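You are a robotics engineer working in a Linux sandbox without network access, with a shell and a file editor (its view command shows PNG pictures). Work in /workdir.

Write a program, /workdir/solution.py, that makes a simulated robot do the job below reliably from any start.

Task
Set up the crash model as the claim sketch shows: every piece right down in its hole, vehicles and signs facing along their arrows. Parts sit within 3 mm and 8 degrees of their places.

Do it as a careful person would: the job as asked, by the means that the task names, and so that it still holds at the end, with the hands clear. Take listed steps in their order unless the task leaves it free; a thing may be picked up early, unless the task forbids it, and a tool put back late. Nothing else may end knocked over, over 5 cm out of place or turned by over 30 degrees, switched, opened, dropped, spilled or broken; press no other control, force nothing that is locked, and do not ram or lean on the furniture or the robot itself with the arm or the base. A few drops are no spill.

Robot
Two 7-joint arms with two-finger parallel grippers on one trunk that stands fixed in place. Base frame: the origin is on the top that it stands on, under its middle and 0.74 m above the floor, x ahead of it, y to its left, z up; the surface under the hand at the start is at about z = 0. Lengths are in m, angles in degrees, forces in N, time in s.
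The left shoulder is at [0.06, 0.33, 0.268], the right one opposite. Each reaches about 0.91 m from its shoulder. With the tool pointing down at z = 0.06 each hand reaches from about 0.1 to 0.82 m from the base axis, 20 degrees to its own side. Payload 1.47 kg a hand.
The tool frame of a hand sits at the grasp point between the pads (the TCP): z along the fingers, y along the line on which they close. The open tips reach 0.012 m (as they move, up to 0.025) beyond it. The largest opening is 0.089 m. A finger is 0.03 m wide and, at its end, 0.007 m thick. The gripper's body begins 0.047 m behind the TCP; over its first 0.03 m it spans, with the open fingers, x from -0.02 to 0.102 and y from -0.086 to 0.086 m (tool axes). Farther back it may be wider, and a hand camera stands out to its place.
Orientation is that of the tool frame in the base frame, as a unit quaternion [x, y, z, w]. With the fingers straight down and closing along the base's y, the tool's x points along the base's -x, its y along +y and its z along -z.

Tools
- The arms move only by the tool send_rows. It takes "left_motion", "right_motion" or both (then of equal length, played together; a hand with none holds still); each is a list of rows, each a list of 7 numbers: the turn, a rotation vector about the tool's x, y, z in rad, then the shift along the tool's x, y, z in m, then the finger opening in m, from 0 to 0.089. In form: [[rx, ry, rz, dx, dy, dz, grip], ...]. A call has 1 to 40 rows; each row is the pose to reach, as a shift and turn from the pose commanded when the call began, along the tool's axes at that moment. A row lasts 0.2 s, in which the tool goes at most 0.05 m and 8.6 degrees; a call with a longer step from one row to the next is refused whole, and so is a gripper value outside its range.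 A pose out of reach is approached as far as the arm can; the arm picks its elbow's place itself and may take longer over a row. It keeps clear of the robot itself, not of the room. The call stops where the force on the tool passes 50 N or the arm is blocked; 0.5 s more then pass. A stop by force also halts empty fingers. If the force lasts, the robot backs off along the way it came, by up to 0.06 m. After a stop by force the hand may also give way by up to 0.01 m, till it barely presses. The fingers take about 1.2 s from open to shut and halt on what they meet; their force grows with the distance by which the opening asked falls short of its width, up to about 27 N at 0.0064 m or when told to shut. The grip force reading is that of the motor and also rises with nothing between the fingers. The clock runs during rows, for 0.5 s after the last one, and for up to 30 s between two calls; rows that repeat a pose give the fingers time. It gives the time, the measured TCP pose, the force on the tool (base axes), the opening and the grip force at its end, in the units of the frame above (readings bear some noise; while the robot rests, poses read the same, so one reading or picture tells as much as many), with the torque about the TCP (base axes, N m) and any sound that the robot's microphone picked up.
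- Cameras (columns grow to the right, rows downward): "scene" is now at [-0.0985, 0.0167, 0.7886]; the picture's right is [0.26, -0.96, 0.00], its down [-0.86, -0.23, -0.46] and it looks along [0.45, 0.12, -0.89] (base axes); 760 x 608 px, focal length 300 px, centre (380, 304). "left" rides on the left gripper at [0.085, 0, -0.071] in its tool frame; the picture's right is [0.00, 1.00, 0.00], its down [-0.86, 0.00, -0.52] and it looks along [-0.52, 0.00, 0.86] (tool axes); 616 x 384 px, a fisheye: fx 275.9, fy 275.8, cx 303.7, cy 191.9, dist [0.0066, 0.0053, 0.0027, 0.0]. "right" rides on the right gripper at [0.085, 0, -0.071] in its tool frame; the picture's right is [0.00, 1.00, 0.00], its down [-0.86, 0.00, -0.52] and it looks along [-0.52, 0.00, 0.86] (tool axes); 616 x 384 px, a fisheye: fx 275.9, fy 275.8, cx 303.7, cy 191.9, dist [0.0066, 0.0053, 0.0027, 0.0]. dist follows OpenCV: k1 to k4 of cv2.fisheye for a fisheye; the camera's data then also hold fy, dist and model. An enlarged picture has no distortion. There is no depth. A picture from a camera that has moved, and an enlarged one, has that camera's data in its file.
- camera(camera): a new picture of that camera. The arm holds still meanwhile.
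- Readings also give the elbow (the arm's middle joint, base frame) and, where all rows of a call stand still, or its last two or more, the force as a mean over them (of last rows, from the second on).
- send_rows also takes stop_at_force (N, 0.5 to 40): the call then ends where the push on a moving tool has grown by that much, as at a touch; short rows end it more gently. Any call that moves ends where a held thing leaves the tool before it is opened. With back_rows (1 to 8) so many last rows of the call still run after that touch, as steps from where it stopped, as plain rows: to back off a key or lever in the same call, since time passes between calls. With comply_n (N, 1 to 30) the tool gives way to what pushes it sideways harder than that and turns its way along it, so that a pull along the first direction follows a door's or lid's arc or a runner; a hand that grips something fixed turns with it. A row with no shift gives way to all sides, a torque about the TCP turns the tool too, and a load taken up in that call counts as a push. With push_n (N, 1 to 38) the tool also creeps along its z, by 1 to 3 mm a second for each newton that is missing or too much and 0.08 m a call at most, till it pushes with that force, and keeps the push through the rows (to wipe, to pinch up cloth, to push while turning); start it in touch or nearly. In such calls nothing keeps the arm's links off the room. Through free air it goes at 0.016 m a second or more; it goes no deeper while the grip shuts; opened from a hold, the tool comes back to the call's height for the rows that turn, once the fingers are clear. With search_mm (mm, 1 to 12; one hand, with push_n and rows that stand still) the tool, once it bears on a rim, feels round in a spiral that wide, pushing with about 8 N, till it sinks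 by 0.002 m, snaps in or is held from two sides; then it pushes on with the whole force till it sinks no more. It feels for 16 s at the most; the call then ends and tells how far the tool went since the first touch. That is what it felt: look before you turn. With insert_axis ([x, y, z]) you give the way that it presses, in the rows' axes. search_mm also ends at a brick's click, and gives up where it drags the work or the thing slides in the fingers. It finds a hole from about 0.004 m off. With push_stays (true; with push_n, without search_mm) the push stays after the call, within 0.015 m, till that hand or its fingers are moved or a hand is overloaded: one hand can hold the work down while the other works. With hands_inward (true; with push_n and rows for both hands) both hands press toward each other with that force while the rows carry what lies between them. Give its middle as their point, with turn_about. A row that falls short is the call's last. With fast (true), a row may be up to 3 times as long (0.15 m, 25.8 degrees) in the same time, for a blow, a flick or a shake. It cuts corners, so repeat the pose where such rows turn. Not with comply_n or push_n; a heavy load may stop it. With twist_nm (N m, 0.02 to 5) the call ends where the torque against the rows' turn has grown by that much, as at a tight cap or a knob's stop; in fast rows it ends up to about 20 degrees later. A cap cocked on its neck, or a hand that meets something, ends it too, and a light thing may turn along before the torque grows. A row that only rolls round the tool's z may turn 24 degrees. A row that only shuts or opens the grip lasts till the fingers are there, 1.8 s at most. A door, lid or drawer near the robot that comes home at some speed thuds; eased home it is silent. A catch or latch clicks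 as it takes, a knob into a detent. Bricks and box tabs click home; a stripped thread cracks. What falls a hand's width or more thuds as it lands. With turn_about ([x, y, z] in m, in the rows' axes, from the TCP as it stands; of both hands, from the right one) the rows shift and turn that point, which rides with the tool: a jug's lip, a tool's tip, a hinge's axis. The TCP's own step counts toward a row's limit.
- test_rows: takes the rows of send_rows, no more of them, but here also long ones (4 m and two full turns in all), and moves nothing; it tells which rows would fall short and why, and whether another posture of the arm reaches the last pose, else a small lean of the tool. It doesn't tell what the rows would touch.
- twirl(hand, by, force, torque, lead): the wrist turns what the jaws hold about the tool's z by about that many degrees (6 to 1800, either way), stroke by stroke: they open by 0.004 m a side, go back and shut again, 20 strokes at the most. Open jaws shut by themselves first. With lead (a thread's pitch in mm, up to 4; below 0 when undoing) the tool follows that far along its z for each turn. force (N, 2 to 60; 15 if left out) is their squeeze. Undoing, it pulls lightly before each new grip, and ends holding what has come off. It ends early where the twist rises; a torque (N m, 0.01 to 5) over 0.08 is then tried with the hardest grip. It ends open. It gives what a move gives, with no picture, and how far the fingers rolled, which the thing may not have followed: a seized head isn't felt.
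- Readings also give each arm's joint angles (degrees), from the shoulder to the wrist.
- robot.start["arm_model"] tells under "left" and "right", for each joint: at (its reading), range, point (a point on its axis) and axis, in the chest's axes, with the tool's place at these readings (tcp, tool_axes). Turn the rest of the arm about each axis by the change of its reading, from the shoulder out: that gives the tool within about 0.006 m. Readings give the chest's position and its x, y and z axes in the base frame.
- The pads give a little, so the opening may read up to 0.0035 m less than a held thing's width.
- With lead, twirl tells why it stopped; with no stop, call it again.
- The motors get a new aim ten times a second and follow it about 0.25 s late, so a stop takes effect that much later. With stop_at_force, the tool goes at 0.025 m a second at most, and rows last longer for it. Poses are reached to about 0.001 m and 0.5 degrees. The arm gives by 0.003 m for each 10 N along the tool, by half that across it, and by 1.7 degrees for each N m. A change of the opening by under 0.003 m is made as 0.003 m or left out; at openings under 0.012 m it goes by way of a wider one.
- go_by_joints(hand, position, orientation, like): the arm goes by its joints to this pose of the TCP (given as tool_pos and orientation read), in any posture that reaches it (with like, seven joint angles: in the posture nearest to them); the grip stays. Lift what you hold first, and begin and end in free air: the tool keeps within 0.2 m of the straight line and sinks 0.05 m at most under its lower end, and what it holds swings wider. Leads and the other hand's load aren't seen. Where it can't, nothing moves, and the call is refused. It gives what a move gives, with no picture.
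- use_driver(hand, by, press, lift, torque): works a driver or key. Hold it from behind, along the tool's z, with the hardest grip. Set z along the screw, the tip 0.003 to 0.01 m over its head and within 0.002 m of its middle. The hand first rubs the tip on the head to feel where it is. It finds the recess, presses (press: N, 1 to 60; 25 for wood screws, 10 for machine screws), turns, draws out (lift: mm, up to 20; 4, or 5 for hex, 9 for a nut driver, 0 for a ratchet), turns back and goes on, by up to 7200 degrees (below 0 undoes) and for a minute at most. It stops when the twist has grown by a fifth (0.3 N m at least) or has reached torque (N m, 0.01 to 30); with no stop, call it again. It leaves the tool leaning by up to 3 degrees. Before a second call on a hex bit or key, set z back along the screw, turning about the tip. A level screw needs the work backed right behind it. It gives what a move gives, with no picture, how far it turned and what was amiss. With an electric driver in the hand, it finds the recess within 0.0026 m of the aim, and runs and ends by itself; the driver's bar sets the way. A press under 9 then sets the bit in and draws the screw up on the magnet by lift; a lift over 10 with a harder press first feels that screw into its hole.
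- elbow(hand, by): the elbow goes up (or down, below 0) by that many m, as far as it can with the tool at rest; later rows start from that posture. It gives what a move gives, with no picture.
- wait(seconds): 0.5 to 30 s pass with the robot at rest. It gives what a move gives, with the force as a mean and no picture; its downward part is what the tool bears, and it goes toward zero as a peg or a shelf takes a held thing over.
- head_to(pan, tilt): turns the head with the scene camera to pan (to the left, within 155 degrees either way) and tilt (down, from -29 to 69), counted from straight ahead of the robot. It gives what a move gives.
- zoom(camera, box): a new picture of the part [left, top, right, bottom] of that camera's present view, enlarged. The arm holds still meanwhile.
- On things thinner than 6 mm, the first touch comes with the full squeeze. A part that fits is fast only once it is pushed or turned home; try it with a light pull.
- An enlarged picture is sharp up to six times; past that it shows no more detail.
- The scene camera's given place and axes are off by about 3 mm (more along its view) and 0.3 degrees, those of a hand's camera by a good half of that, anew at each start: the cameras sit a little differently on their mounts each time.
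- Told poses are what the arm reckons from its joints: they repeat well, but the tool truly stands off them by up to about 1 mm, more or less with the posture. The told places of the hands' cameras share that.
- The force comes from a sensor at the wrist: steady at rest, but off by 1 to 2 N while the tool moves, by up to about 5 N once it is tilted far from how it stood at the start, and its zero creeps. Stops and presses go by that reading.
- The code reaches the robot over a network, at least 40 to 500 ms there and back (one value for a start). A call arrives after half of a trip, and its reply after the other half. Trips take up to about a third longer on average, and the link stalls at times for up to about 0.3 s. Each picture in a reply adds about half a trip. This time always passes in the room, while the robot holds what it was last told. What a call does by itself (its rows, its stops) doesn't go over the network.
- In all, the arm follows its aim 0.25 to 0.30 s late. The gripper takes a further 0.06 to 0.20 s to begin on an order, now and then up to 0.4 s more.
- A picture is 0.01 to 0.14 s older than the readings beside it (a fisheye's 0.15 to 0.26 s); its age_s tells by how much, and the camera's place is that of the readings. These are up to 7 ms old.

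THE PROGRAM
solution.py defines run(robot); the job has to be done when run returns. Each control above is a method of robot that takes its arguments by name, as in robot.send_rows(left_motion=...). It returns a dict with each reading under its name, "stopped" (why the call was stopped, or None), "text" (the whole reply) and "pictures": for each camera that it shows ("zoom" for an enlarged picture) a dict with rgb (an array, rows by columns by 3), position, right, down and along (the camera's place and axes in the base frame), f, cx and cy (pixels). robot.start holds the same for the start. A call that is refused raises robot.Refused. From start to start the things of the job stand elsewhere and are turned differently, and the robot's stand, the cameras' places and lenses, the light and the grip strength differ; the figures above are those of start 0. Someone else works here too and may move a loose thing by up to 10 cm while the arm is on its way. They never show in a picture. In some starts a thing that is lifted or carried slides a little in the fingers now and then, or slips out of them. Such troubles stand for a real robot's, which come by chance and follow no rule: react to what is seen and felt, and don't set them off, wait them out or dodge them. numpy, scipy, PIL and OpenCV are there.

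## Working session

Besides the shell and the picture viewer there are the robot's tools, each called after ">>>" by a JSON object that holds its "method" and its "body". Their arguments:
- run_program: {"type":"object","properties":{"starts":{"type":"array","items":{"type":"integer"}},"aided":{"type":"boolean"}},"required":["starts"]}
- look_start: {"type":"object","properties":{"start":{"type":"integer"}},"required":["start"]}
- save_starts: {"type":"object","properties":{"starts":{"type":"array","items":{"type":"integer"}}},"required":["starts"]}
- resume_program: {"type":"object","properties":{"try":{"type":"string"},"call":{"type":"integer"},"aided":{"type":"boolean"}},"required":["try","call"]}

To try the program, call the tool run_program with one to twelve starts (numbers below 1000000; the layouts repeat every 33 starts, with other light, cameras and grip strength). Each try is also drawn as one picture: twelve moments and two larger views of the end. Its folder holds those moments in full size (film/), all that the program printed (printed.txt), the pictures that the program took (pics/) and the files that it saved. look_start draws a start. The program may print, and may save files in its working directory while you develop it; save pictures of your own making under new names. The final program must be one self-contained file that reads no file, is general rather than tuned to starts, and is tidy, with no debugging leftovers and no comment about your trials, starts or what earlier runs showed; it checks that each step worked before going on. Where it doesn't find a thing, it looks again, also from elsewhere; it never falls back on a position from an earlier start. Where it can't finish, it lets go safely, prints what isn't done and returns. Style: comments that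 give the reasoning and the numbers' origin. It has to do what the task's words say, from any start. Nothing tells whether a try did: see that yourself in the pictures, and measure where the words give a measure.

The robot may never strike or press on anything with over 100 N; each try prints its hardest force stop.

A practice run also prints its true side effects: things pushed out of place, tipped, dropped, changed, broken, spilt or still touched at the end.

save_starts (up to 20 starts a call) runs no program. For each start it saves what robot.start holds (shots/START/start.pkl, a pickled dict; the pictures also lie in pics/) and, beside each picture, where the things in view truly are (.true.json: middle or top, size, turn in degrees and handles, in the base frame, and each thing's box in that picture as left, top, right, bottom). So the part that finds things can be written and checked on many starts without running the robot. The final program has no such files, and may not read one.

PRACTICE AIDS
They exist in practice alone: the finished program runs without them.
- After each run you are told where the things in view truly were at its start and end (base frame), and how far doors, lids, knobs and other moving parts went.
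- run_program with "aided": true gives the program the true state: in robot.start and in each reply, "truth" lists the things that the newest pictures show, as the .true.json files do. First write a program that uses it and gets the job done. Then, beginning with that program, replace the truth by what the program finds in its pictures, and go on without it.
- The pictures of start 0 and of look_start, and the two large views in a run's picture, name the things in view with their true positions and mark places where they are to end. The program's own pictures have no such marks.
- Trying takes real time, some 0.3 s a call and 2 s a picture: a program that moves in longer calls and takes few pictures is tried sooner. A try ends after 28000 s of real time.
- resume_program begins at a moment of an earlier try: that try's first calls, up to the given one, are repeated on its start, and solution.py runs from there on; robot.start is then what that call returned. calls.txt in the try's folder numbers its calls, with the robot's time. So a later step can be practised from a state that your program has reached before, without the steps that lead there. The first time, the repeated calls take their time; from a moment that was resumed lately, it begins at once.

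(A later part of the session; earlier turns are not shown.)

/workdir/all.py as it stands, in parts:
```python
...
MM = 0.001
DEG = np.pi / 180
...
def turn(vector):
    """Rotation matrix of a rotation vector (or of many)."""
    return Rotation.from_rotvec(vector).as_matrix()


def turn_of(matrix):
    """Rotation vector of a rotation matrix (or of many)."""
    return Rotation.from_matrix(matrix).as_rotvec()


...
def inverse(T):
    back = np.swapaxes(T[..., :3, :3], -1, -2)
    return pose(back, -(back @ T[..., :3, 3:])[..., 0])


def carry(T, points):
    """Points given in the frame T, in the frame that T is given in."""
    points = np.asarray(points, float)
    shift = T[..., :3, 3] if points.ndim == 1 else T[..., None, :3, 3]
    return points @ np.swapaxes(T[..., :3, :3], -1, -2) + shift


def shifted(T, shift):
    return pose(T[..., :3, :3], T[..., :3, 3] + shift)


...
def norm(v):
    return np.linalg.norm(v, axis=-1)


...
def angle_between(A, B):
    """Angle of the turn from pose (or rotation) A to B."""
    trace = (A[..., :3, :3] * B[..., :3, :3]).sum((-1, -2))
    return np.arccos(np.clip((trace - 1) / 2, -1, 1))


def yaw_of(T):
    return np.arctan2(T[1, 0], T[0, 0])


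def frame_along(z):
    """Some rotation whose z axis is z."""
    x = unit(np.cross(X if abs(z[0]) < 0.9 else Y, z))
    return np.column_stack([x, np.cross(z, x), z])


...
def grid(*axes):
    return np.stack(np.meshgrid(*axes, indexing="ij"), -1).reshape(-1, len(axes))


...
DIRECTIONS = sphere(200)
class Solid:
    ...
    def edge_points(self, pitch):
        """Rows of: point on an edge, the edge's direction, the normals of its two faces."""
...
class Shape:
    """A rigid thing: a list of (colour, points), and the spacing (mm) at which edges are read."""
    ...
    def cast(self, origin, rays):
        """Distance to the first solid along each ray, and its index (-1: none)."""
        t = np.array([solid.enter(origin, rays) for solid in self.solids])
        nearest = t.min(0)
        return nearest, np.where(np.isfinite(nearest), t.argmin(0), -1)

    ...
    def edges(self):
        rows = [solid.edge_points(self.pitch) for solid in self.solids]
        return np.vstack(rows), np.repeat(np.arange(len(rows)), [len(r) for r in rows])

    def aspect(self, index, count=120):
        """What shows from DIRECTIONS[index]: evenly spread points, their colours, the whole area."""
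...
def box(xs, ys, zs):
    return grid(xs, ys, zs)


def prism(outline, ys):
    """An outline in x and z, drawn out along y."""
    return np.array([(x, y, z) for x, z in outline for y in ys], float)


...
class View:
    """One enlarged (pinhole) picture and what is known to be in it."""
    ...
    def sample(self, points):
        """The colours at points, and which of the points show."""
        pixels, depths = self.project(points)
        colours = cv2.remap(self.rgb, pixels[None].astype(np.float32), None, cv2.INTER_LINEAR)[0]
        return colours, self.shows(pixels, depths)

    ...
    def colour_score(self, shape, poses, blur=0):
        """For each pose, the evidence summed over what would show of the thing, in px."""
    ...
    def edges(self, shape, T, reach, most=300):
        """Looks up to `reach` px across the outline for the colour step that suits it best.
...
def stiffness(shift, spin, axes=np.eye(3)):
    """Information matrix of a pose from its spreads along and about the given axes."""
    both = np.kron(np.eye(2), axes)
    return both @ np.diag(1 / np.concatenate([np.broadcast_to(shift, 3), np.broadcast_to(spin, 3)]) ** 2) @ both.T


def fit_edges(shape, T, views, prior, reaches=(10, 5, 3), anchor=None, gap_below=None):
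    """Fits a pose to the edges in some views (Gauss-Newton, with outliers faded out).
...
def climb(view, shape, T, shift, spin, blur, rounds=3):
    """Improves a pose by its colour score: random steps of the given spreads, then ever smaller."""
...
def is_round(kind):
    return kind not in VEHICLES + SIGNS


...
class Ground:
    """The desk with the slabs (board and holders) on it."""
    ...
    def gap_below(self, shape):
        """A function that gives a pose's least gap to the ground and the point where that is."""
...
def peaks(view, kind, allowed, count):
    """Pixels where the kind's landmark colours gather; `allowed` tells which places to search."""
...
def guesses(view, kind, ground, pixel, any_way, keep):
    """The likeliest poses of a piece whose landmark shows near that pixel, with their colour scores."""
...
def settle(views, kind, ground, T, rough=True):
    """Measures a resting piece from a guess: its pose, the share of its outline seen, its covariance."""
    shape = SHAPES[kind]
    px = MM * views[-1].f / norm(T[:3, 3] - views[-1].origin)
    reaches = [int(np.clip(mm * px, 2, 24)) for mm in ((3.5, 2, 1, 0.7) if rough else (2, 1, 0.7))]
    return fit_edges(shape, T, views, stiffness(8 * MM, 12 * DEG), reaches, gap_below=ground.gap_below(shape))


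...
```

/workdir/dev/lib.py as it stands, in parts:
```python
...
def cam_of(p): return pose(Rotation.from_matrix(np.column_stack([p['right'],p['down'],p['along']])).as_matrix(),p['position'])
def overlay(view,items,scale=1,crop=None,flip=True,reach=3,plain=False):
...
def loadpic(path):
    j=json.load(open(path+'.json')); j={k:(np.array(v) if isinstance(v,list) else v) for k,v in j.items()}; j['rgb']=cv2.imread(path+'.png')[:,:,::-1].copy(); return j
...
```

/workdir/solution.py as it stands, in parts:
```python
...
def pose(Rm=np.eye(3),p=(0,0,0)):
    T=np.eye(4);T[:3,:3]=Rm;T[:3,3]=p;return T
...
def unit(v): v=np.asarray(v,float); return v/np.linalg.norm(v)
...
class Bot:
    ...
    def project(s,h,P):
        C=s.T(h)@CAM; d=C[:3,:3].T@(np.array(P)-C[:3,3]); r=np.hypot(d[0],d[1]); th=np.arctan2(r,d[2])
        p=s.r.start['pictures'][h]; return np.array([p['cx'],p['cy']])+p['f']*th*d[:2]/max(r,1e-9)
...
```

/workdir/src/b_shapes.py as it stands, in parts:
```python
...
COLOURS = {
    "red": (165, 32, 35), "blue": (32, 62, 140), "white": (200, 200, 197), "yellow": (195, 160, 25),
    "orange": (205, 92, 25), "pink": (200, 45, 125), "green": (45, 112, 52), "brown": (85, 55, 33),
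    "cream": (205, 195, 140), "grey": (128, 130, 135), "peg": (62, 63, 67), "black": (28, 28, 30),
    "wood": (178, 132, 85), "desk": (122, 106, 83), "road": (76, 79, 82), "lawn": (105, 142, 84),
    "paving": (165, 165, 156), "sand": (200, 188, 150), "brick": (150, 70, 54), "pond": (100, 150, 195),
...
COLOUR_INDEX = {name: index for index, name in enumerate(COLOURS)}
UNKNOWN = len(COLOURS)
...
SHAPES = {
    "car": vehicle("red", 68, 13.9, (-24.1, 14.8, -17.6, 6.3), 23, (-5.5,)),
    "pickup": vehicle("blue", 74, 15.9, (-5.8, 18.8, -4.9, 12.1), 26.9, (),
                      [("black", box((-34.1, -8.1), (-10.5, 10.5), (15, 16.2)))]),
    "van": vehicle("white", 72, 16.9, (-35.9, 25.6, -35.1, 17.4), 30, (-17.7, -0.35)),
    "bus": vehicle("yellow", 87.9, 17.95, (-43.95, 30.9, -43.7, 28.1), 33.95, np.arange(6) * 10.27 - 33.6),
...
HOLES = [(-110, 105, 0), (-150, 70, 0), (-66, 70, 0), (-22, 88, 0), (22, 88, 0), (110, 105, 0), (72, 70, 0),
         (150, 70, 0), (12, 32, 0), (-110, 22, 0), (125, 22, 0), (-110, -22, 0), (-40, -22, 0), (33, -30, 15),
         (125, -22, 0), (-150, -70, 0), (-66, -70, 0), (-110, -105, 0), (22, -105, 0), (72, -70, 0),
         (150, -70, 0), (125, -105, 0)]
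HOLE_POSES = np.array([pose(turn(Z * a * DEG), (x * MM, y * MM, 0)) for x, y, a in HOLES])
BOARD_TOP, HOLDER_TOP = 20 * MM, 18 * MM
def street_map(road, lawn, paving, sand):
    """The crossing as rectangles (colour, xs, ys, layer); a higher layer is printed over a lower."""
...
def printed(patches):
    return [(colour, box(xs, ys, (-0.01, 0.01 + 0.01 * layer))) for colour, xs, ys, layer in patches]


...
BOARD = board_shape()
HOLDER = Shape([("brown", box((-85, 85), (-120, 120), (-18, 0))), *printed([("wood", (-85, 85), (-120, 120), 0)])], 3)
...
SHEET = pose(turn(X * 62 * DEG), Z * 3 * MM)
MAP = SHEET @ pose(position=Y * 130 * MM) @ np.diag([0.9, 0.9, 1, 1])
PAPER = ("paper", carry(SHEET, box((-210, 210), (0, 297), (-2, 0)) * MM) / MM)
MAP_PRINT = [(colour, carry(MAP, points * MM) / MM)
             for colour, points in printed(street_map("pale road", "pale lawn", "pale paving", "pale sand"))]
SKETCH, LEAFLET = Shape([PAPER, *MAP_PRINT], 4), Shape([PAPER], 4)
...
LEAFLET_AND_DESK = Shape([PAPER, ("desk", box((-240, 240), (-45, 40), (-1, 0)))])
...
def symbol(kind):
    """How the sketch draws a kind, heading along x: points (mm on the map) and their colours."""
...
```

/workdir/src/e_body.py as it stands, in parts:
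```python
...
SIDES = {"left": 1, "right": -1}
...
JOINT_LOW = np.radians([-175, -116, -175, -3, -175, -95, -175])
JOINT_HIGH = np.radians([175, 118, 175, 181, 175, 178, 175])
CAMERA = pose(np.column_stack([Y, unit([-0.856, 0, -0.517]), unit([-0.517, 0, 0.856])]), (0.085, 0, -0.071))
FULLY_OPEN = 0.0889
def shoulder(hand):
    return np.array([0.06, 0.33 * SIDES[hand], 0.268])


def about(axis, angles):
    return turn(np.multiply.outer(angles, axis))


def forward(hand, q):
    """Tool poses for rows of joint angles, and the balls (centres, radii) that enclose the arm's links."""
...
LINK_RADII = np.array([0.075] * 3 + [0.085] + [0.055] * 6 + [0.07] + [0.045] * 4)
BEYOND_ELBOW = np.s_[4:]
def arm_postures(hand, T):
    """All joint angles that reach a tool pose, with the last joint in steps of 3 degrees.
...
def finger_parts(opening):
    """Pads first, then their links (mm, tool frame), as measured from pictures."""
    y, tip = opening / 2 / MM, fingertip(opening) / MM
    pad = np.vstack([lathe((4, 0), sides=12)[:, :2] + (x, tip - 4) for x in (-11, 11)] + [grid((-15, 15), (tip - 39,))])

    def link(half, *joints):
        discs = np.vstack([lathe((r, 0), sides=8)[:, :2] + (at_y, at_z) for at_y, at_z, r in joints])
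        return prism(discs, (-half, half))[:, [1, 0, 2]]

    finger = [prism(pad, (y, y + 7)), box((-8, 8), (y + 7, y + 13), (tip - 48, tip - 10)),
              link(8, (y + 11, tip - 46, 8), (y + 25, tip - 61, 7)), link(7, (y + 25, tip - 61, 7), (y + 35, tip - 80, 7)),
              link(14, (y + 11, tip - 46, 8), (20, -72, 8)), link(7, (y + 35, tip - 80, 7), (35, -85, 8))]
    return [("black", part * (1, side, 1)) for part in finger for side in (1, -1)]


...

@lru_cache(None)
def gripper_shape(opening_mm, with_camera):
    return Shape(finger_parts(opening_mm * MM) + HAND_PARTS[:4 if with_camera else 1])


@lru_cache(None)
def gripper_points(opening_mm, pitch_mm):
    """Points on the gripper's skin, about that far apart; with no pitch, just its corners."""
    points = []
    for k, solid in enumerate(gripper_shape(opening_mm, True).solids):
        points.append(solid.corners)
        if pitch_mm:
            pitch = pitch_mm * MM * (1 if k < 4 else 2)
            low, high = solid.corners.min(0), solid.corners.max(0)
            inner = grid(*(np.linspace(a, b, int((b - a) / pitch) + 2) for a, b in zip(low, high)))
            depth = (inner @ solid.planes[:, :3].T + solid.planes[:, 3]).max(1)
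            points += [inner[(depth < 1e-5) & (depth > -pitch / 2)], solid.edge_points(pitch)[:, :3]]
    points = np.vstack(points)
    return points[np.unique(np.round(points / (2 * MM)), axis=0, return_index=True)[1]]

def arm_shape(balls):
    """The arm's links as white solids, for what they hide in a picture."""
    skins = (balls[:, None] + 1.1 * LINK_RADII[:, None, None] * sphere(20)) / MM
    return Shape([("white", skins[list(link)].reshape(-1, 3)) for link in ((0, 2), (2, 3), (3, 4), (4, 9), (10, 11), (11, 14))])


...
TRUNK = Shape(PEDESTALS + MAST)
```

View /workdir/v/m.png

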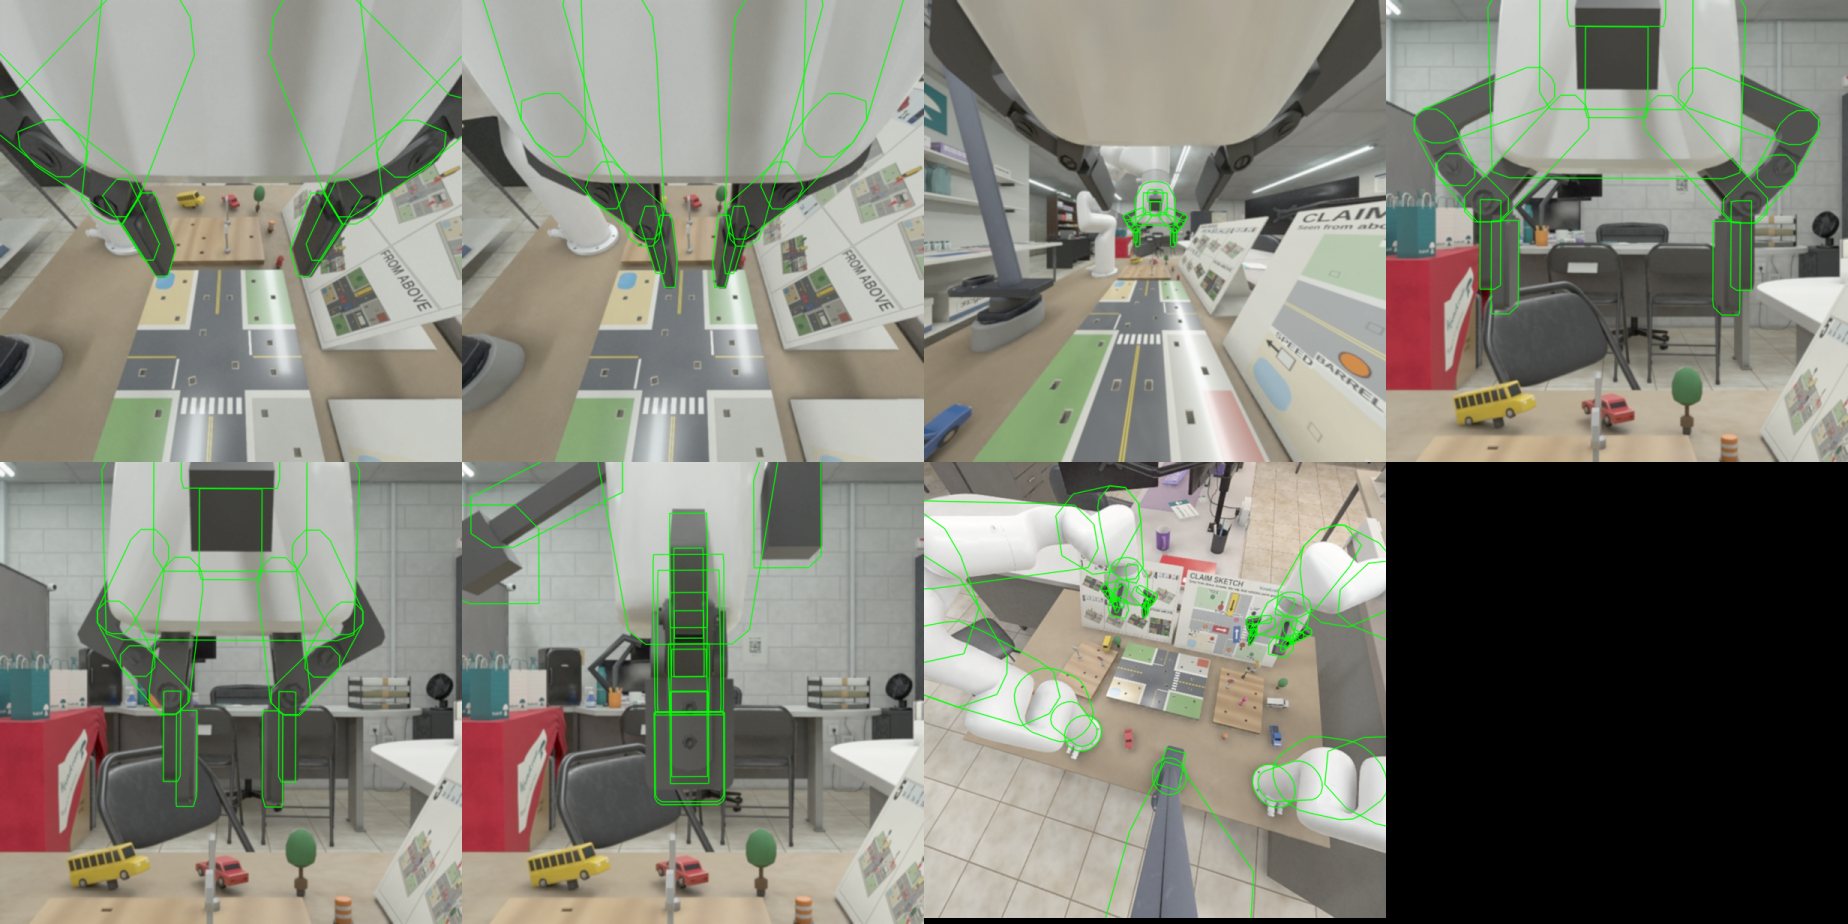

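```bash
cd /workdir
python - <<'EOF'
p='/workdir/src/e_body.py'; s=open(p).read()
s=s.replace('''    finger = [prism(pad, (y, y + 7)), box((-8, 8), (y + 7, y + 13), (tip - 48, tip - 10)),
              link(8, (y + 11, tip - 46, 8), (y + 25, tip - 61, 7)), link(7, (y + 25, tip - 61, 7), (y + 35, tip - 80, 7)),
              link(14, (y + 11, tip - 46, 8), (20, -72, 8)), link(7, (y + 35, tip - 80, 7), (35, -85, 8))]''','''    root, knee, knuckle = (y + 11, tip - 46, 8), (y + 25, tip - 61, 7), (0.73 * y + 47, tip - 80, 7)
    finger = [prism(pad, (y, y + 7)), box((-8, 8), (y + 7, y + 13), (tip - 48, tip - 10)), link(8, root, knee),
              link(7, knee, knuckle), link(14, root, (20, -72, 8)), link(7, knuckle, (35, -85, 8))]''')
a=s.index('@lru_cache(None)\ndef gripper_points'); b=s.index('def arm_shape')
s=s[:a]+'''@lru_cache(None)
def gripper_balls(opening_mm, fine):
    """Points on the gripper's edges and faces (or just its corners), and the room that each is to have."""
    points, room = [], []
    for k, solid in enumerate(gripper_shape(opening_mm, True).solids):
        pitch, margin = (4 * MM, 0) if k < 4 else (9 * MM, 2 * MM) if k < 12 else (11 * MM, 6 * MM)
        skin = solid.corners
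        if fine:
            inner = grid(*(np.linspace(a, b, int((b - a) / pitch) + 2) for a, b in zip(skin.min(0), skin.max(0))))
            depth = (inner @ solid.planes[:, :3].T + solid.planes[:, 3]).max(1)
            skin = np.vstack([skin, solid.edge_points(pitch)[:, :3], inner[(depth < 1e-5) & (depth > -pitch / 2)]])
        skin = skin[np.unique(np.round(skin / (0.6 * pitch if k > 1 else MM)), axis=0, return_index=True)[1]]
        points.append(skin)
        room.append(np.full(len(skin), margin))
    return np.vstack(points), np.concatenate(room)


'''+s[b:]
open(p,'w').write(s)
EOF
cat > src/f_world.py <<'EOF'


# ---------------------------------------------------------------- what stands where

# The pieces, in the order of the leaflet's steps.
KIT = ["car", "pickup", "van", "bus", "marker", "hydrant", "barrel", "barrel",
       "stop sign", "stop sign", "speed sign", "school sign", "tree", "tree", "lamp"]


class Thing:
    """A shape with its pose, which is None while the thing is lost."""

    def __init__(self, kind, shape, T=None):
        self.kind, self.shape, self.T = kind, shape, T
        self.measured = False       # by a hand camera, from close by
        self.place = None           # the Place that it has been checked to sit in
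        self.tries = 0

    @property
    def centre(self):
        return carry(self.T, self.shape.centre)


class Place:
    """A hole of the board with a heading in quarter turns; `kind` is what the sketch wants there."""

    def __init__(self, hole, quarters, kind=None):
        self.hole, self.kind = hole, kind
        self.on_board = HOLE_POSES[hole] @ pose(turn(Z * quarters * np.pi / 2))


def block(T, half, disc=0.0, ball=0.0):
    """An obstacle: a box with its upright edges rounded by `disc`, grown all round by `ball`."""
    return T, np.array(half, float), disc, ball


def rod(a, b, radius):
    a, b = np.asarray(a, float), np.asarray(b, float)
    return block(pose(frame_along(unit(b - a)), (a + b) / 2), (0, 0, norm(b - a) / 2), ball=radius)


@lru_cache(None)
def blocks_of(shape):
    """A thing's first three solids and its largest ones, each as a box or a cylinder."""
    if shape in (SKETCH, LEAFLET):
        return [block(SHEET @ pose(position=(0, 0.148, -0.05)), (0.21, 0.15, 0.05))]
    blocks = []
    for k, solid in enumerate(shape.solids):
        low, high = solid.corners.min(0), solid.corners.max(0)
        half = (high - low) / 2
        if half.min() > MM and (k < 3 or (len(shape.solids) < 8 and solid.hull.volume > 2e-7)):
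            radius = norm((solid.corners - (low + high) / 2)[:, :2]).max()
            is_disc = radius < 1.05 * half[:2].min()
            blocks.append(block(pose(position=(low + high) / 2), half, half[:2].min() * is_disc))
    return blocks


def clearance(blocks, points, radii=0.0, enough=0.03):
    """Least distance (up to `enough`) from each set of balls (..., n, 3) to some obstacles."""
    least = np.full(points.shape[:-2], enough)
    flat = points.reshape(-1, 3).astype(np.float32)
    if not len(flat):
        return least
    low, high = flat.min(0) - enough - np.max(radii), flat.max(0) + enough + np.max(radii)
    for T, half, disc, ball in blocks:
        extent = np.abs(T[:3, :3]) @ half + ball
        if (T[:3, 3] + extent > low).all() and (T[:3, 3] - extent < high).all():
            local = T[:3, :3].T.astype(np.float32) @ flat.T
            x, y, z = np.abs(local - np.float32(T[:3, 3] @ T[:3, :3])[:, None]) - np.float32(half - (disc, disc, 0))[:, None]
            side = np.hypot(np.maximum(x, 0), np.maximum(y, 0)) + np.minimum(np.maximum(x, y), 0) - disc
            distance = np.hypot(np.maximum(side, 0), np.maximum(z, 0)) + np.minimum(np.maximum(side, z), 0)
            least = np.minimum(least, (distance.reshape(points.shape[:-1]) - ball - radii).min(-1))
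    return least


TRUNK_BLOCKS = [block(pose(position=(0, 0, 0.006)), (0.056, 0.056, 0.006), 0.056),
                block(pose(position=(0.015, 0, 0.045)), (0.05, 0.032, 0.045)), rod((0, 0, 0.06), (-0.14, 0, 0.68), 0.04)]
for _hand in SIDES:
    TRUNK_BLOCKS += [block(pose(position=shoulder(_hand) * (1, 1, 0) + Z * z), (r, r, h), r)
                     for r, z, h in ((0.064, 0.006, 0.006), (0.05, 0.09, 0.09), (0.08, 0.25, 0.08))]


class World:
    def __init__(self):
        self.board = Thing("board", BOARD)
        self.holders = [Thing("holder", HOLDER), Thing("holder", HOLDER)]
        self.sketch, self.leaflet = Thing("sketch", SKETCH), Thing("leaflet", LEAFLET)
        self.pieces = [Thing(kind, SHAPES[kind]) for kind in KIT]
        self.places = []
        self.middle = 0.0       # y of the desk's middle

    def known(self, but=()):
        things = [self.board, *self.holders, self.sketch, self.leaflet, *self.pieces]
        return [thing for thing in things if thing.T is not None and thing not in but]

    def ground(self):
        return Ground([(slab.shape, slab.T) for slab in (self.board, *self.holders) if slab.T is not None])

    def on_desk(self, points):
        """Which points are over the part of the desk that lies before the stands."""
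        inside = (points[:, 0] > -0.08) & (points[:, 0] < 0.7) & (np.abs(points[:, 1] - self.middle) < 0.63)
        for stand in (self.sketch, self.leaflet):
            if stand.T is not None:
                local = carry(inverse(stand.T), points)
                inside &= (np.abs(local[:, 0]) > 0.2) | (local[:, 1] < 0.03 + 0.55 * local[:, 2])
        return inside

    def obstacles(self, but=()):
        """The things on the desk, the desk, the counter to its right, and what stands behind it."""
        edge = self.middle - 0.6
        blocks = [block(pose(position=(0, 0, -1)), (2, 2, 1)), block(pose(position=(1.8, 0, 0)), (1, 2, 1)),
                  block(pose(position=(0, edge - 1, 0)), (2, 1, 0.17)),
                  block(pose(position=(0, edge - 1.08, 0)), (2, 1, 0.36))]
        for thing in self.known(but):
            doubt = 3 * MM if thing in self.pieces and not thing.measured else 0.0
            blocks += [(thing.T @ T, half, disc, doubt) for T, half, disc, _ in blocks_of(thing.shape)]
        return blocks

    def shift(self, slab, T):
        """Gives a slab a new pose; what stands on it goes along."""
        if slab.T is not None:
            under = Ground([(slab.shape, slab.T)])
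            for piece in self.pieces:
                if piece.T is not None and under.height(piece.centre[None])[0] > 0:
                    piece.T = T @ inverse(slab.T) @ piece.T
        slab.T = T


def flat_pose(thing, x, y, yaw):
    height = {"board": BOARD_TOP, "holder": HOLDER_TOP}.get(thing.kind, 0.0)
    return pose(about(Z, yaw), np.stack(np.broadcast_arrays(x, y, height), -1))


def fit_flat(views, thing, T, reaches):
    """Fits the board, a holder or a stand, which all stand level, to its edges."""
    level = flat_pose(thing, *T[:2, 3], yaw_of(T))
    return fit_edges(thing.shape, T, views, stiffness([0.02, 0.02, 2 * MM], [0.3 * DEG, 0.3 * DEG, 5 * DEG]), reaches, level)[:2]


def find_flat(view, thing, xs, ys, yaws):
    """Searches these places and headings for the board, a holder or a stand; gives a pose and its edge share."""
    shape = LEAFLET_AND_DESK if thing.kind == "leaflet" else thing.shape
    poses = flat_pose(thing, *grid(xs, ys, yaws).T)
    px = MM * view.f / norm(poses[len(poses) // 2, :3, 3] - view.origin)
    scores = view.colour_score(shape, poses, round(6 * px))
    fits = []
    for _ in range(3):
        T = poses[np.argmax(scores)]
        scores[(norm(poses[:, :3, 3] - T[:3, 3]) < 0.04) & (angle_between(poses, T) < 20 * DEG)] = -np.inf
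        T, score = climb(view, shape, T, [0.012, 0.012, 0], [0, 0, 4 * DEG], round(2 * px), rounds=4)
        T, share = fit_flat([view], thing, T, [int(np.clip(mm * px, 3, 24)) for mm in (14, 8, 4, 2)])
        fits.append((share * view.colour_score(shape, T[None])[0], T, share))
    return max(fits, key=lambda fit: fit[0])[1:]


def colour_cast(view, board_pose):
    """Gains that even out a camera's colour cast, from the board's greys; None if too few show."""
    points = grid(np.arange(-175, 176, 5.0), np.arange(-130, 131, 5.0), (0,)) * MM
    paint = BOARD.colours[BOARD.cast(points + Z * 0.01, -Z)[1]]
    seen, shows = view.sample(carry(board_pose, points))
    usable = shows & np.isin(paint, [COLOUR_INDEX[name] for name in ("road", "paving", "white")]) & (seen.max(1) < 235)
    if usable.sum() < 100:
        return None
    ratios = np.log(np.array(list(COLOURS.values()))[paint[usable]] / (seen[usable] + 1))
    return np.exp(np.median(ratios - ratios.mean(1, keepdims=True), 0))


def read_sketch(view, T):
    """The places that the sketch shows, or None if any symbol or arrow is in doubt.

    Each symbol is tried on each hole in each heading. Its merit is by how much it matches the
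    picture better than the bare map does; the kit is then matched to the holes as a whole.
    """
    palette, plain = np.array(list(COLOURS.values()), float), Shape(printed(street_map(*MAP_COLOURS)))

    def bare(points):
        return palette[np.minimum(plain.colours[plain.cast(points + Z * 0.01, -Z)[1]], UNKNOWN - 1)]

    everywhere = grid(np.arange(-175, 176, 5.0), np.arange(-130, 131, 5.0), (0,)) * MM
    seen, shows = view.sample(carry(T @ MAP, everywhere))
    if shows.mean() < 0.9:
        return None
    gain = np.median(bare(everywhere)[shows] / (seen[shows] + 1), 0)
    merits, matches = {}, {}
    for kind in set(KIT):
        points, colours = symbol(kind)
        headings = [Place(hole, quarters).on_board for hole in range(len(HOLES)) for quarters in range(4)]
        on_map = carry(np.array(headings), points).reshape(-1, 3)
        seen = gain * np.vstack([view.sample(carry(T @ MAP, part))[0] for part in np.array_split(on_map, 10)])
        drawn = np.minimum(norm(seen.reshape(len(HOLES), 4, -1, 3) - palette[colours]), 90)
        blank = np.minimum(norm(seen - bare(on_map)), 90).reshape(drawn.shape)
        merits[kind], matches[kind] = (blank - drawn).sum(2), (drawn < 60).mean(2)
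    places = []
    for k, hole in zip(*linear_sum_assignment([merits[kind].max(1) for kind in KIT], maximize=True)):
        kind = KIT[k]
        order = np.argsort(-merits[kind][hole])
        lead = merits[kind][hole, order[0]] - merits[kind][hole, order[1]]
        log("read", kind, HOLES[hole], order[0], "match %.2f lead %.0f" % (matches[kind][hole, order[0]], lead))  #dbg
        if matches[kind][hole, order[0]] < 0.5 or (not is_round(kind) and lead < 1500):        # an arrow's head gives 5000
            return None
        places.append(Place(hole, order[0], kind))
    return places


def sightings(view, kind, ground, allowed, any_way=False, count=3):
    """Poses in which a kind of piece may show in a view, as (trust, pose), best first."""
    found = []
    for pixel in peaks(view, kind, allowed, count):
        options = guesses(view, kind, ground, pixel, any_way, 5 if any_way else 4)
        for T, score in options:
            if score > 0.5 * options[0][1] and evidence_for(view, kind, T) > 0.15:
                T, share, _ = settle([view], kind, ground, T)
                if allowed(carry(T, SHAPES[kind].centre)[None])[0]:
                    found.append((trust(view, kind, ground, T, share), T))
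    return sorted(found, key=lambda sighting: -sighting[0])


def evidence_for(view, kind, T):
    """The mean colour evidence over a piece's whole outline area; what is hidden counts as nothing."""
    shape = SHAPES[kind]
    centre = carry(T, shape.centre)
    area = shape.aspect(int(np.argmax(DIRECTIONS @ (T[:3, :3].T @ (view.origin - centre)))))[2]
    return view.colour_score(shape, T[None])[0] / (area * (view.f / view.project(centre)[1]) ** 2)


def trust(view, kind, ground, T, share):
    """From 0 to 1: the edges must fit, the colours agree, and the piece rest on something."""
    gap = ground.gap_below(SHAPES[kind])(T)[0]
    return share * np.clip(0.5 + 0.35 * evidence_for(view, kind, T), 0, 1) / (1 + (gap / (9 * MM)) ** 4)
EOF
python - <<'EOF'
p='/workdir/src/b_shapes.py'; s=open(p).read()
s=s.replace('''MAP_PRINT = [(colour, carry(MAP, points * MM) / MM)
             for colour, points in printed(street_map("pale road", "pale lawn", "pale paving", "pale sand"))]''','''MAP_COLOURS = ("pale road", "pale lawn", "pale paving", "pale sand")
MAP_PRINT = [(colour, carry(MAP, points * MM) / MM) for colour, points in printed(street_map(*MAP_COLOURS))]''')
open(p,'w').write(s)
EOF
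cat > src/g_arm.py <<'EOF'


# ---------------------------------------------------------------- moving and looking

class Setback(Exception):
    """A step didn't work; the job goes on from what is known now."""


class Rig:
    """The robot: its latest readings, its two arms and its cameras."""

    def __init__(self, robot, world):
        self.robot, self.world, self.state = robot, world, dict(robot.start)
        self.arms = {hand: Arm(self, hand) for hand in SIDES}
        self.gains = {camera: np.ones(3) for camera in ("scene", *SIDES)}
        self.lenses = robot.start["pictures"]

    def call(self, control, **arguments):
        try:
            reply = getattr(self.robot, control)(**arguments)
        except self.robot.Refused as refusal:
            raise Setback(f"{control} was refused: {refusal}") from refusal
        self.state.update(reply)
        if reply.get("stopped"):  #dbg
            log("  stopped:", control, reply["stopped"])  #dbg
        return reply

    def look(self, camera, point, focal):
        """A picture about a point, enlarged to that focal length (px), with all known things expected in it."""
        lens = self.lenses[camera]
        size = np.array(lens["rgb"].shape[1::-1])
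        if camera == "scene":
            local = carry(inverse(camera_pose(lens)), point)
            offset = local[:2] / local[2]
        else:
            local = carry(inverse(self.arms[camera].tool @ CAMERA), point)
            offset = unit(local[:2]) * np.arctan2(norm(local[:2]), local[2])        # a fisheye maps angles
        half = size / 2 * min(lens["f"] / focal, 1)
        middle = np.clip(lens["f"] * offset + (lens["cx"], lens["cy"]), half, size - half)
        box_ = [int(edge) for edge in (*(middle - half), *(middle + half))]
        picture = self.call("zoom", camera=camera, box=box_)["pictures"]["zoom"]
        T = camera_pose(picture)
        if camera in self.arms:
            T = shifted(T, self.arms[camera].tool[:3, :3] @ self.arms[camera].camera_error)
        view = View(picture, T, self.gains[camera])
        view.name = camera
        view.body = [(TRUNK, pose())] + [part for arm in self.arms.values() for part in arm.parts(camera)]
        self.expect(view)
        keep(self, view, picture)  #dbg
        return view

    def expect(self, view, *but):
        """Readies a view for measuring some things: all the others are expected."""
        view.expect(view.body + [(thing.shape, thing.T) for thing in self.world.known(but)])
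        return view


def camera_pose(picture):
    axes = np.column_stack([picture["right"], picture["down"], picture["along"]])
    return pose(Rotation.from_matrix(axes).as_matrix(), picture["position"])


def between(A, B, shares):
    """Poses on the straight way from A to B."""
    shares = np.asarray(shares, float)[:, None]
    return pose(A[:3, :3] @ turn(shares * turn_of(A[:3, :3].T @ B[:3, :3])), A[:3, 3] + shares * (B[:3, 3] - A[:3, 3]))


def backed(T, distance):
    """A tool pose drawn back along its fingers."""
    return shifted(T, -np.asarray(distance)[..., None] * T[..., :3, 2])


class Arm:
    def __init__(self, rig, hand):
        self.rig, self.hand = rig, hand
        self.aim, self.grip = self.tool, FULLY_OPEN     # what was last commanded
        self.camera_error = np.zeros(3)
        self.load, self.held = None, None               # the piece in the fingers, and its pose in the tool

    @property
    def tool(self):
        state = self.rig.state
        return pose(Rotation.from_quat(state[f"{self.hand}_orientation"]).as_matrix(), state[f"{self.hand}_tool_pos"])

    @property
    def joints(self):
        return np.radians(self.rig.state[f"{self.hand}_joint angles"])

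    @property
    def gap(self):
        return self.rig.state[f"{self.hand}_finger_gap"]

    @property
    def other(self):
        return next(arm for arm in self.rig.arms.values() if arm is not self)

    def parts(self, camera):
        """What of this arm can show in a camera's picture."""
        gripper = gripper_shape(round(self.gap / MM), camera != self.hand), self.tool
        return [gripper] if camera == self.hand else [gripper, (arm_shape(forward(self.hand, self.joints)[1]), pose())]

    def robot_blocks(self):
        """The rest of the robot, as obstacles."""
        tool, balls = forward(self.other.hand, self.other.joints)
        links = [rod(balls[a], balls[b], LINK_RADII[a]) for a, b in ((0, 2), (3, 4), (4, 9), (10, 11), (11, 14))]
        return TRUNK_BLOCKS + links + [block(tool @ pose(position=(0.025, 0, -0.06)), (0.08, 0.087, 0.085))]

    def posture(self, T, obstacles):
        """The most comfortable joint angles for a tool pose, and their cost; None if it can't be had.

        Postures with the elbow up and the wrist unflipped can all be reached from each other by rows.
        """
        q = arm_postures(self.hand, T)
        q = q[(np.abs(q[:, 2]) < 75 * DEG) & (np.abs(q[:, 4]) < 115 * DEG)]
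        if not len(q):
            return None, np.inf
        room = clearance(obstacles, forward(self.hand, q)[1][:, BEYOND_ELBOW], LINK_RADII[BEYOND_ELBOW], 0.06)
        slack = np.minimum(q - JOINT_LOW, JOINT_HIGH - q)
        cost = (q[:, 2] / 0.8) ** 2 + (q[:, 4] / 1.8) ** 2 + (np.exp(-slack / (12 * DEG)) * 2).sum(1)
        cost += 2 * np.exp(-(q[:, 3] - 40 * DEG) / (12 * DEG))        # a stretched arm gives and can't follow
        cost += np.where(room > 8 * MM, 0.03 / np.maximum(room, MM) - 0.5, np.inf)
        return (q[np.argmin(cost)], cost.min()) if np.isfinite(cost.min()) else (None, np.inf)

    def send(self, poses, grip=None, **options):
        """Goes through these poses, a row for each; tells whether the last one was reached."""
        self.grip = self.grip if grip is None else float(np.clip(grip, 0, FULLY_OPEN))
        steps = inverse(self.aim) @ np.array(poses)
        rows = np.column_stack([turn_of(steps[:, :3, :3]), steps[:, :3, 3], np.full(len(steps), self.grip)])
        reply = self.rig.call("send_rows", **{f"{self.hand}_motion": rows.tolist()}, **options)
        goal, tool = poses[-1], self.tool
        miss, twist = norm(tool[:3, 3] - goal[:3, 3]), angle_between(tool, goal)
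        # Rows count from the commanded pose, which the tool misses by about 0.4 mm at random. Meeting
        # the reading part way averages that out; after a touch, the reading is all there is.
        self.aim = between(goal, tool, [0.4])[0] if miss < 1.2 * MM and twist < DEG and "push_n" not in options else tool
        if miss > 2 * MM and "push_n" not in options:  #dbg
            log("  missed by %.1f mm %.1f deg" % (miss / MM, twist / DEG), np.degrees(self.joints).round())  #dbg
        return not reply["stopped"] and miss < 5 * MM and twist < 2.5 * DEG

    def line(self, T, grip=None, step=0.04, **options):
        count = max(norm(T[:3, 3] - self.aim[:3, 3]) / step, angle_between(self.aim, T) / (8 * DEG))
        count = int(np.clip(np.ceil(count), 1, 40))
        return self.send(between(self.aim, T, np.arange(1, count + 1) / count), grip, **options)

    def fingers(self, opening):
        self.send([self.aim], opening)

    def route(self, q_from, q_to):
        """Tool poses along the straight way in joint space, raised where things are in the way; or None."""
        count = int(np.abs(q_to - q_from).max() / (3 * DEG)) + 3
        tools, balls = forward(self.hand, np.linspace(q_from, q_to, count))
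        points, room = gripper_balls(round(self.grip / MM), False)
        if self.load:
            points = np.vstack([points, carry(self.held, self.load.shape.corners)])
            room = np.pad(room, (0, len(points) - len(room)))
        points = np.concatenate([carry(tools, points), balls[:, -5:]], 1)
        room = np.concatenate([room, LINK_RADII[-5:]])
        things, lift = self.rig.world.obstacles(), np.zeros(count)
        tight = np.arange(count)
        while len(tight):        # 25 mm is more than the arm cuts off a corner at these speeds
            tight = tight[clearance(things, points[tight] + lift[tight, None, None] * Z, room) < 25 * MM]
            lift[tight] += 0.01
            if lift.max() > 0.35:
                return None
        way = np.concatenate([[0], np.cumsum(norm(np.diff(tools[:, :3, 3], axis=0)))])
        lift = (lift - np.maximum(np.abs(way - way[:, None]) - 0.03, 0)).max(1)
        raised = np.concatenate([points, balls[:, BEYOND_ELBOW][:, :-5]], 1) + lift[:, None, None] * Z
        room = clearance(self.robot_blocks(), raised, np.concatenate([room, LINK_RADII[BEYOND_ELBOW][:-5]]))
        if room.min() < min(room[0] - 3 * MM, room[-1] - 3 * MM, 0.015):
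            return None
        return shifted(tools, lift[:, None] * Z)

    def follow(self, way):
        """Goes along closely spaced poses in rows as long as allowed (0.05 m, 8.6 degrees)."""
        dense = [self.aim]
        for T in way:
            count = int(max(norm(T[:3, 3] - dense[-1][:3, 3]) / 0.008, angle_between(T, dense[-1]) / (1.5 * DEG))) + 1
            dense += list(between(dense[-1], T, np.arange(1, count + 1) / count))
        rows = [dense[0]]
        for before, T in zip(dense, dense[1:]):
            if norm(T[:3, 3] - rows[-1][:3, 3]) > 0.045 or angle_between(T, rows[-1]) > 7.8 * DEG:
                rows.append(before)
        rows = rows[1:] + [dense[-1]]
        for part in np.array_split(np.array(rows), (len(rows) - 1) // 21 + 1):        # 21 rows turn by less than half a turn
            if not self.line_up(part[0]) or not self.send(part):
                return False
        return True

    def line_up(self, T):
        """Makes sure that T is within one row."""
        return (norm(T[:3, 3] - self.aim[:3, 3]) < 0.049 and angle_between(T, self.aim) < 8.5 * DEG) or self.line(T)

    def travel(self, T):
        """Goes to a tool pose in free air, if need be by way of the parking pose."""
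        obstacles = self.rig.world.obstacles() + self.robot_blocks()
        q, _ = self.posture(T, obstacles)
        if q is None:
            raise Setback("a pose is out of reach")
        for attempt in range(2):
            way = self.route(self.joints, q)
            for lean in (0, 25, -25, 50, -50, 80, -80) * (way is None):
                halfway = (self.joints + q) / 2 * [1, 0, 0, 0, 0, 0, 1] + np.radians([lean, 0, 0, 115, 0, 65, 0])
                legs = self.route(self.joints, halfway), self.route(halfway, q)
                if legs[0] is not None and legs[1] is not None:
                    way = np.concatenate(legs)
                    break
            if way is None:
                raise Setback("no free way")
            arrived = self.follow([*way, T])
            self.check_load()
            if arrived:
                return
            if attempt == 0:
                self.unwind(obstacles)
        raise Setback("the arm didn't get there")

    def unwind(self, obstacles):
        """Rises a little and takes up a comfortable posture there, where rows have led the arm astray."""
        for rise in (0.08, 0.04, 0.0):
            T = shifted(self.tool, Z * rise * (self.tool[2, 3] < 0.2))
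            q, _ = self.posture(T, obstacles)
            if q is not None:
                self.line(T)
                self.rig.call("go_by_joints", hand=self.hand, position=T[:3, 3].tolist(),
                              orientation=Rotation.from_matrix(T[:3, :3]).as_quat().tolist(), like=np.degrees(q).tolist())
                self.aim = self.tool
                return

    def check_load(self):
        """Shut fingers that have met tell that the piece has slipped out."""
        if self.load and self.gap < 2 * MM:
            kind, self.load = self.load.kind, None
            raise Setback(f"the {kind} slipped out")

    def park(self):
        """High up and to its own side, where it hides nothing and is out of the other arm's way."""
        side = SIDES[self.hand]
        T = pose(turn(Z * side * 45 * DEG) @ np.diag([1, -1, -1]), (0.27, 0.54 * side, 0.46))
        if norm(self.tool[:3, 3] - T[:3, 3]) > 0.02:
            self.travel(T)
EOF
cat > src/i_survey.py <<'EOF'


# ---------------------------------------------------------------- taking stock

# Large and plainly coloured pieces first: once found, they can't be taken for smaller ones.
SEARCH_ORDER = ["bus", "car", "pickup", "tree", "van", "marker", "barrel", "lamp",
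                "stop sign", "school sign", "hydrant", "speed sign"]
SURE = 0.55     # least trust in a sighting


class Survey:
    """Finds the things on the desk and keeps track of them."""

    def __init__(self, rig):
        self.rig, self.world = rig, rig.world

    def park(self):
        for arm in self.rig.arms.values():
            arm.park()

    def overview(self):
        return self.rig.look("scene", np.array([0.3, self.world.middle, 0]), 480)

    def find_furnishings(self):
        """Finds the board, the stands and the holders, wherever they are on the desk."""
        world, rig = self.world, self.rig
        view = self.overview()
        across, ahead = np.arange(-0.7, 0.71, 0.025), -90 * DEG
        searches = [(world.board, np.arange(0.15, 0.5, 0.025), across[10:-10], np.arange(0, 360, 10) * DEG, 0.5)]
        searches += [(stand, np.arange(0.4, 0.68, 0.02), across, ahead + np.arange(-30, 31, 6) * DEG, 0.25)
                     for stand in (world.sketch, world.leaflet)]
        searches += [(holder, np.arange(0.15, 0.55, 0.025), across, np.arange(0, 180, 10) * DEG, 0.25)
                     for holder in world.holders]
        for thing, xs, ys, yaws, least in searches:
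            T, share = find_flat(rig.expect(view, thing), thing, xs, ys, yaws)
            log(thing.kind, T[:3, 3] / MM, "yaw %.1f share %.2f" % (yaw_of(T) / DEG, share))  #dbg
            if share > least:
                world.shift(thing, T)
        return view

    def calibrate(self, arm):
        """Measures how a hand's camera sits on its mount, from where the pads show in its picture."""
        arm.travel(self.viewpoints(arm, self.world.board.T[:3, 3], 0.3)[0])
        for opening in (0.04, FULLY_OPEN):
            arm.fingers(opening)
            view = self.rig.look(arm.hand, carry(arm.tool, Z * 0.02), 520)
            self.balance(view)
            view.expect([])
            fingers = Shape(finger_parts(arm.gap)[:4])
            T, share, _ = fit_edges(fingers, arm.tool, [view], stiffness(2 * MM, 0.05 * DEG), (14, 8, 4, 3))
            log("pads", arm.hand, arm.tool[:3, :3].T @ (arm.tool[:3, 3] - T[:3, 3]) / MM, "share %.2f" % share)  #dbg

    def balance(self, view):
        gain = colour_cast(self.rig.expect(view, self.world.board), self.world.board.T)
        if gain is not None:
            self.rig.gains[view.name] = self.rig.gains[view.name] * gain

    def viewpoints(self, arm, point, distance, heights=(65, 80, 50)):
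        """Tool poses from which the hand's camera has a free sight of a point, the handiest first."""
        obstacles = self.world.obstacles() + arm.robot_blocks()
        points, room = gripper_balls(round(FULLY_OPEN / MM), False)
        options = []
        for rank, azimuth in product(range(len(heights)), np.arange(0, 360, 30) * DEG):
            elevation = heights[rank] * DEG
            outward = np.array([np.cos(azimuth) * np.cos(elevation), np.sin(azimuth) * np.cos(elevation), np.sin(elevation)])
            right = np.array([np.sin(azimuth), -np.cos(azimuth), 0])
            T = pose(np.column_stack([right, np.cross(right, outward), -outward]), point + distance * outward) @ inverse(CAMERA)
            cost = arm.posture(T, obstacles)[1]
            if np.isfinite(cost) and clearance(obstacles, carry(T, points), room) > 0.025:
                sight = point + np.arange(0.055, distance, 0.01)[:, None] * outward
                hidden = clearance(obstacles, sight) < 0.012
                options.append((cost + 0.5 * rank + 4 * hidden + 0.3 * angle_between(T, arm.tool), T))
        return [T for _, T in sorted(options, key=lambda option: option[0])]

    def lost(self):
        held = [arm.load for arm in self.rig.arms.values()]
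        return [piece for piece in self.world.pieces if piece.T is None and piece not in held]

    def spot(self, views, any_way=False):
        """Looks for the lost pieces in some views."""
        for kind in SEARCH_ORDER:
            missing = [piece for piece in self.lost() if piece.kind == kind]
            if not missing:
                continue
            found, ground = [], self.world.ground()
            for view in views:
                found += sightings(self.rig.expect(view), kind, ground, self.world.on_desk, any_way)
            for trusted, T in sorted(found, key=lambda sighting: -sighting[0]):
                centre = carry(T, SHAPES[kind].centre)
                taken = any(piece.T is not None and norm(piece.centre - centre) < 0.025 for piece in self.world.pieces)
                if not taken and trusted > 0.3:  #dbg
                    log("  sighting", kind, "%.2f" % trusted, (centre / MM).round(), "up %.2f" % T[2, 2], "taken" if missing and trusted > SURE else "")  #dbg
                if missing and trusted > SURE and not taken:
                    piece = missing.pop()
                    piece.T, piece.measured, piece.place = T, False, None

    def scene_tiles(self):
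        """The desk in six pictures of about 0.8 mm a pixel."""
        return [self.rig.look("scene", np.array([x, self.world.middle + y, 0]), 1100)
                for x, y in product((0.08, 0.4), (-0.38, 0, 0.38))]
EOF
cat > src/z_run.py <<'EOF'


def run(robot):
    world = World()
    rig = Rig(robot, world)
    survey = Survey(rig)
    for arm in rig.arms.values():
        arm.line(shifted(arm.aim, np.array([-0.05, 0, 0.12])))
    survey.park()
    log("parked", [np.degrees(a.joints).round() for a in rig.arms.values()], rig.state["time_s"])
    view = survey.find_furnishings()
    survey.balance(view)
    world.middle = world.board.T[1, 3]
    view = rig.look("scene", carry(world.sketch.T @ MAP, np.zeros(3)), 1200)
    survey.spot(survey.scene_tiles())
    for arm in rig.arms.values():
        side = SIDES[arm.hand]
        rig.look(arm.hand, np.array([0.2, 0.55 * side, 0]), 520)
        survey.calibrate(arm)
        log("cal", np.degrees(arm.joints).round(), rig.gains, rig.state["time_s"])
        arm.park()
    log("lost", [p.kind for p in survey.lost()])
EOF
cat > dev/dbg.py <<'EOF'


import pickle as _pickle, time as _time  #dbg
np.set_printoptions(precision=2, suppress=True, linewidth=170)  #dbg
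_N = [0]  #dbg
def log(*a):  #dbg
    with open("log.txt", "a") as f: print("[%.0f]" % _time.process_time(), *a, file=f)  #dbg
def keep(rig, view, picture):  #dbg
    _N[0] += 1  #dbg
    w = rig.world  #dbg
    things = [(t.kind, t.T, t.measured) for t in [w.board, *w.holders, w.sketch, w.leaflet, *w.pieces]]  #dbg
    st = {k: v for k, v in rig.state.items() if k not in ("pictures", "text", "arm_model")}  #dbg
    pic = dict(picture, rgb=cv2.imencode(".png", picture["rgb"])[1])  #dbg
    held = {h: (a.load.kind if a.load else None, a.held) for h, a in rig.arms.items()}  #dbg
    _pickle.dump(dict(pic=pic, camera=view.camera, name=view.name, gain=rig.gains[view.name], things=things, middle=w.middle, state=st, held=held), open("v%03d.pkl" % _N[0], "wb"))  #dbg
    log("  picture", _N[0], view.name, "t=%.0f" % rig.state["time_s"])  #dbg
EOF
cat > dev/build.py <<'EOF'
import glob,sys,re
s=''.join(open(f).read() for f in sorted(glob.glob('/workdir/src/*.py')))
if '--final' in sys.argv: s=''.join(l for l in s.splitlines(True) if not l.rstrip().endswith('#dbg'))
else: s+=open('/workdir/dev/dbg.py').read()
compile(s,'solution.py','exec'); open('/workdir/solution.py','w').write(s); print(len(s.splitlines()),'lines')
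EOF
cat >> dev/lib.py <<'EOF'
def log(*a): print(*a)
def keep(*a): pass
class FakeRobot:
    class Refused(Exception): pass
    def __init__(s,st): s.start=st
def restore(run,n):
    """rig and view as they were at picture n of a run"""
    d=pickle.load(open('/workdir/runs/%s/v%03d.pkl'%(run,n),'rb')); d['pic']['rgb']=cv2.imdecode(d['pic']['rgb'],1)
    w=World(); rig=Rig(FakeRobot(dict(d['state'],pictures={})),w); w.middle=d['middle']
    for t,(k,T,m) in zip([w.board,*w.holders,w.sketch,w.leaflet,*w.pieces],d['things']): t.T,t.measured=T,m
    v=View(d['pic'],d['camera'],d['gain']); v.name=d['name']; v.body=[(TRUNK,pose())]+[p for a in rig.arms.values() for p in a.parts(v.name)]
    rig.expect(v); v.d=d
    return rig,v
EOF
python dev/build.py && python - <<'EOF'
exec(open('/workdir/dev/lib.py').read())
st=pickle.load(open('shots/0/start.pkl','rb'))
class R(FakeRobot):
    def send_rows(s,**k): print({a:len(b) for a,b in k.items()}); raise SystemExit
w=World(); rig=Rig(R(st),w); a=rig.arms['left']
T = pose(turn(Z * 45 * DEG) @ np.diag([1, -1, -1]), (0.27, 0.54, 0.46))
q,c=a.posture(T,w.obstacles()+a.robot_blocks()); print(np.degrees(q),c, len(gripper_balls(89,False)[0]),len(gripper_balls(89,True)[0]))
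t=time.time(); way=a.route(a.joints,q); print(time.time()-t,way[::6,:3,3])
p=loadpic('runs/004_start0/pics/006_zoom'); v=View(p,cam_of(p),1)
t=time.time(); T,s=find_flat(v,w.sketch,np.arange(.4,.68,.02),np.arange(-.3,.2,.025),-90*DEG+np.arange(-30,31,6)*DEG); print(T,s,time.time()-t)
T,s,_=fit_edges(SKETCH,T,[v],stiffness(.01,2*DEG),(5,3,3)); print(T,s)
t=time.time(); read_sketch(v,T); print(time.time()-t)
cv2.imwrite('v/m.png',overlay(v,[(SKETCH,T)],1,flip=False))
EOF
```

```text
1480 lines
[-45.    -28.469  -0.    104.807   0.    103.662   0.   ] 0.0180046155989827 264 2158
0.0035343170166015625 [[0.433 0.247 0.256]
 [0.436 0.309 0.291]
 [0.427 0.366 0.323]
 [0.408 0.416 0.353]
 [0.382 0.456 0.381]
 [0.354 0.488 0.405]
 [0.325 0.511 0.426]
 [0.298 0.527 0.444]
 [0.274 0.538 0.458]]
[[ 0.003  1.     0.006  0.525]
 [-1.     0.003  0.001 -0.102]
 [ 0.001 -0.006  1.    -0.   ]
 [ 0.     0.     0.     1.   ]] 0.6532790111847979 0.3389291763305664
[[ 0.004  0.999  0.039  0.523]
 [-1.     0.004 -0.001 -0.102]
 [-0.002 -0.039  0.999  0.   ]
 [ 0.     0.     0.     1.   ]] 0.829262797080175
read car (-40, -22, 0) 2 match 0.84 lead 9
0.6690628528594971
```

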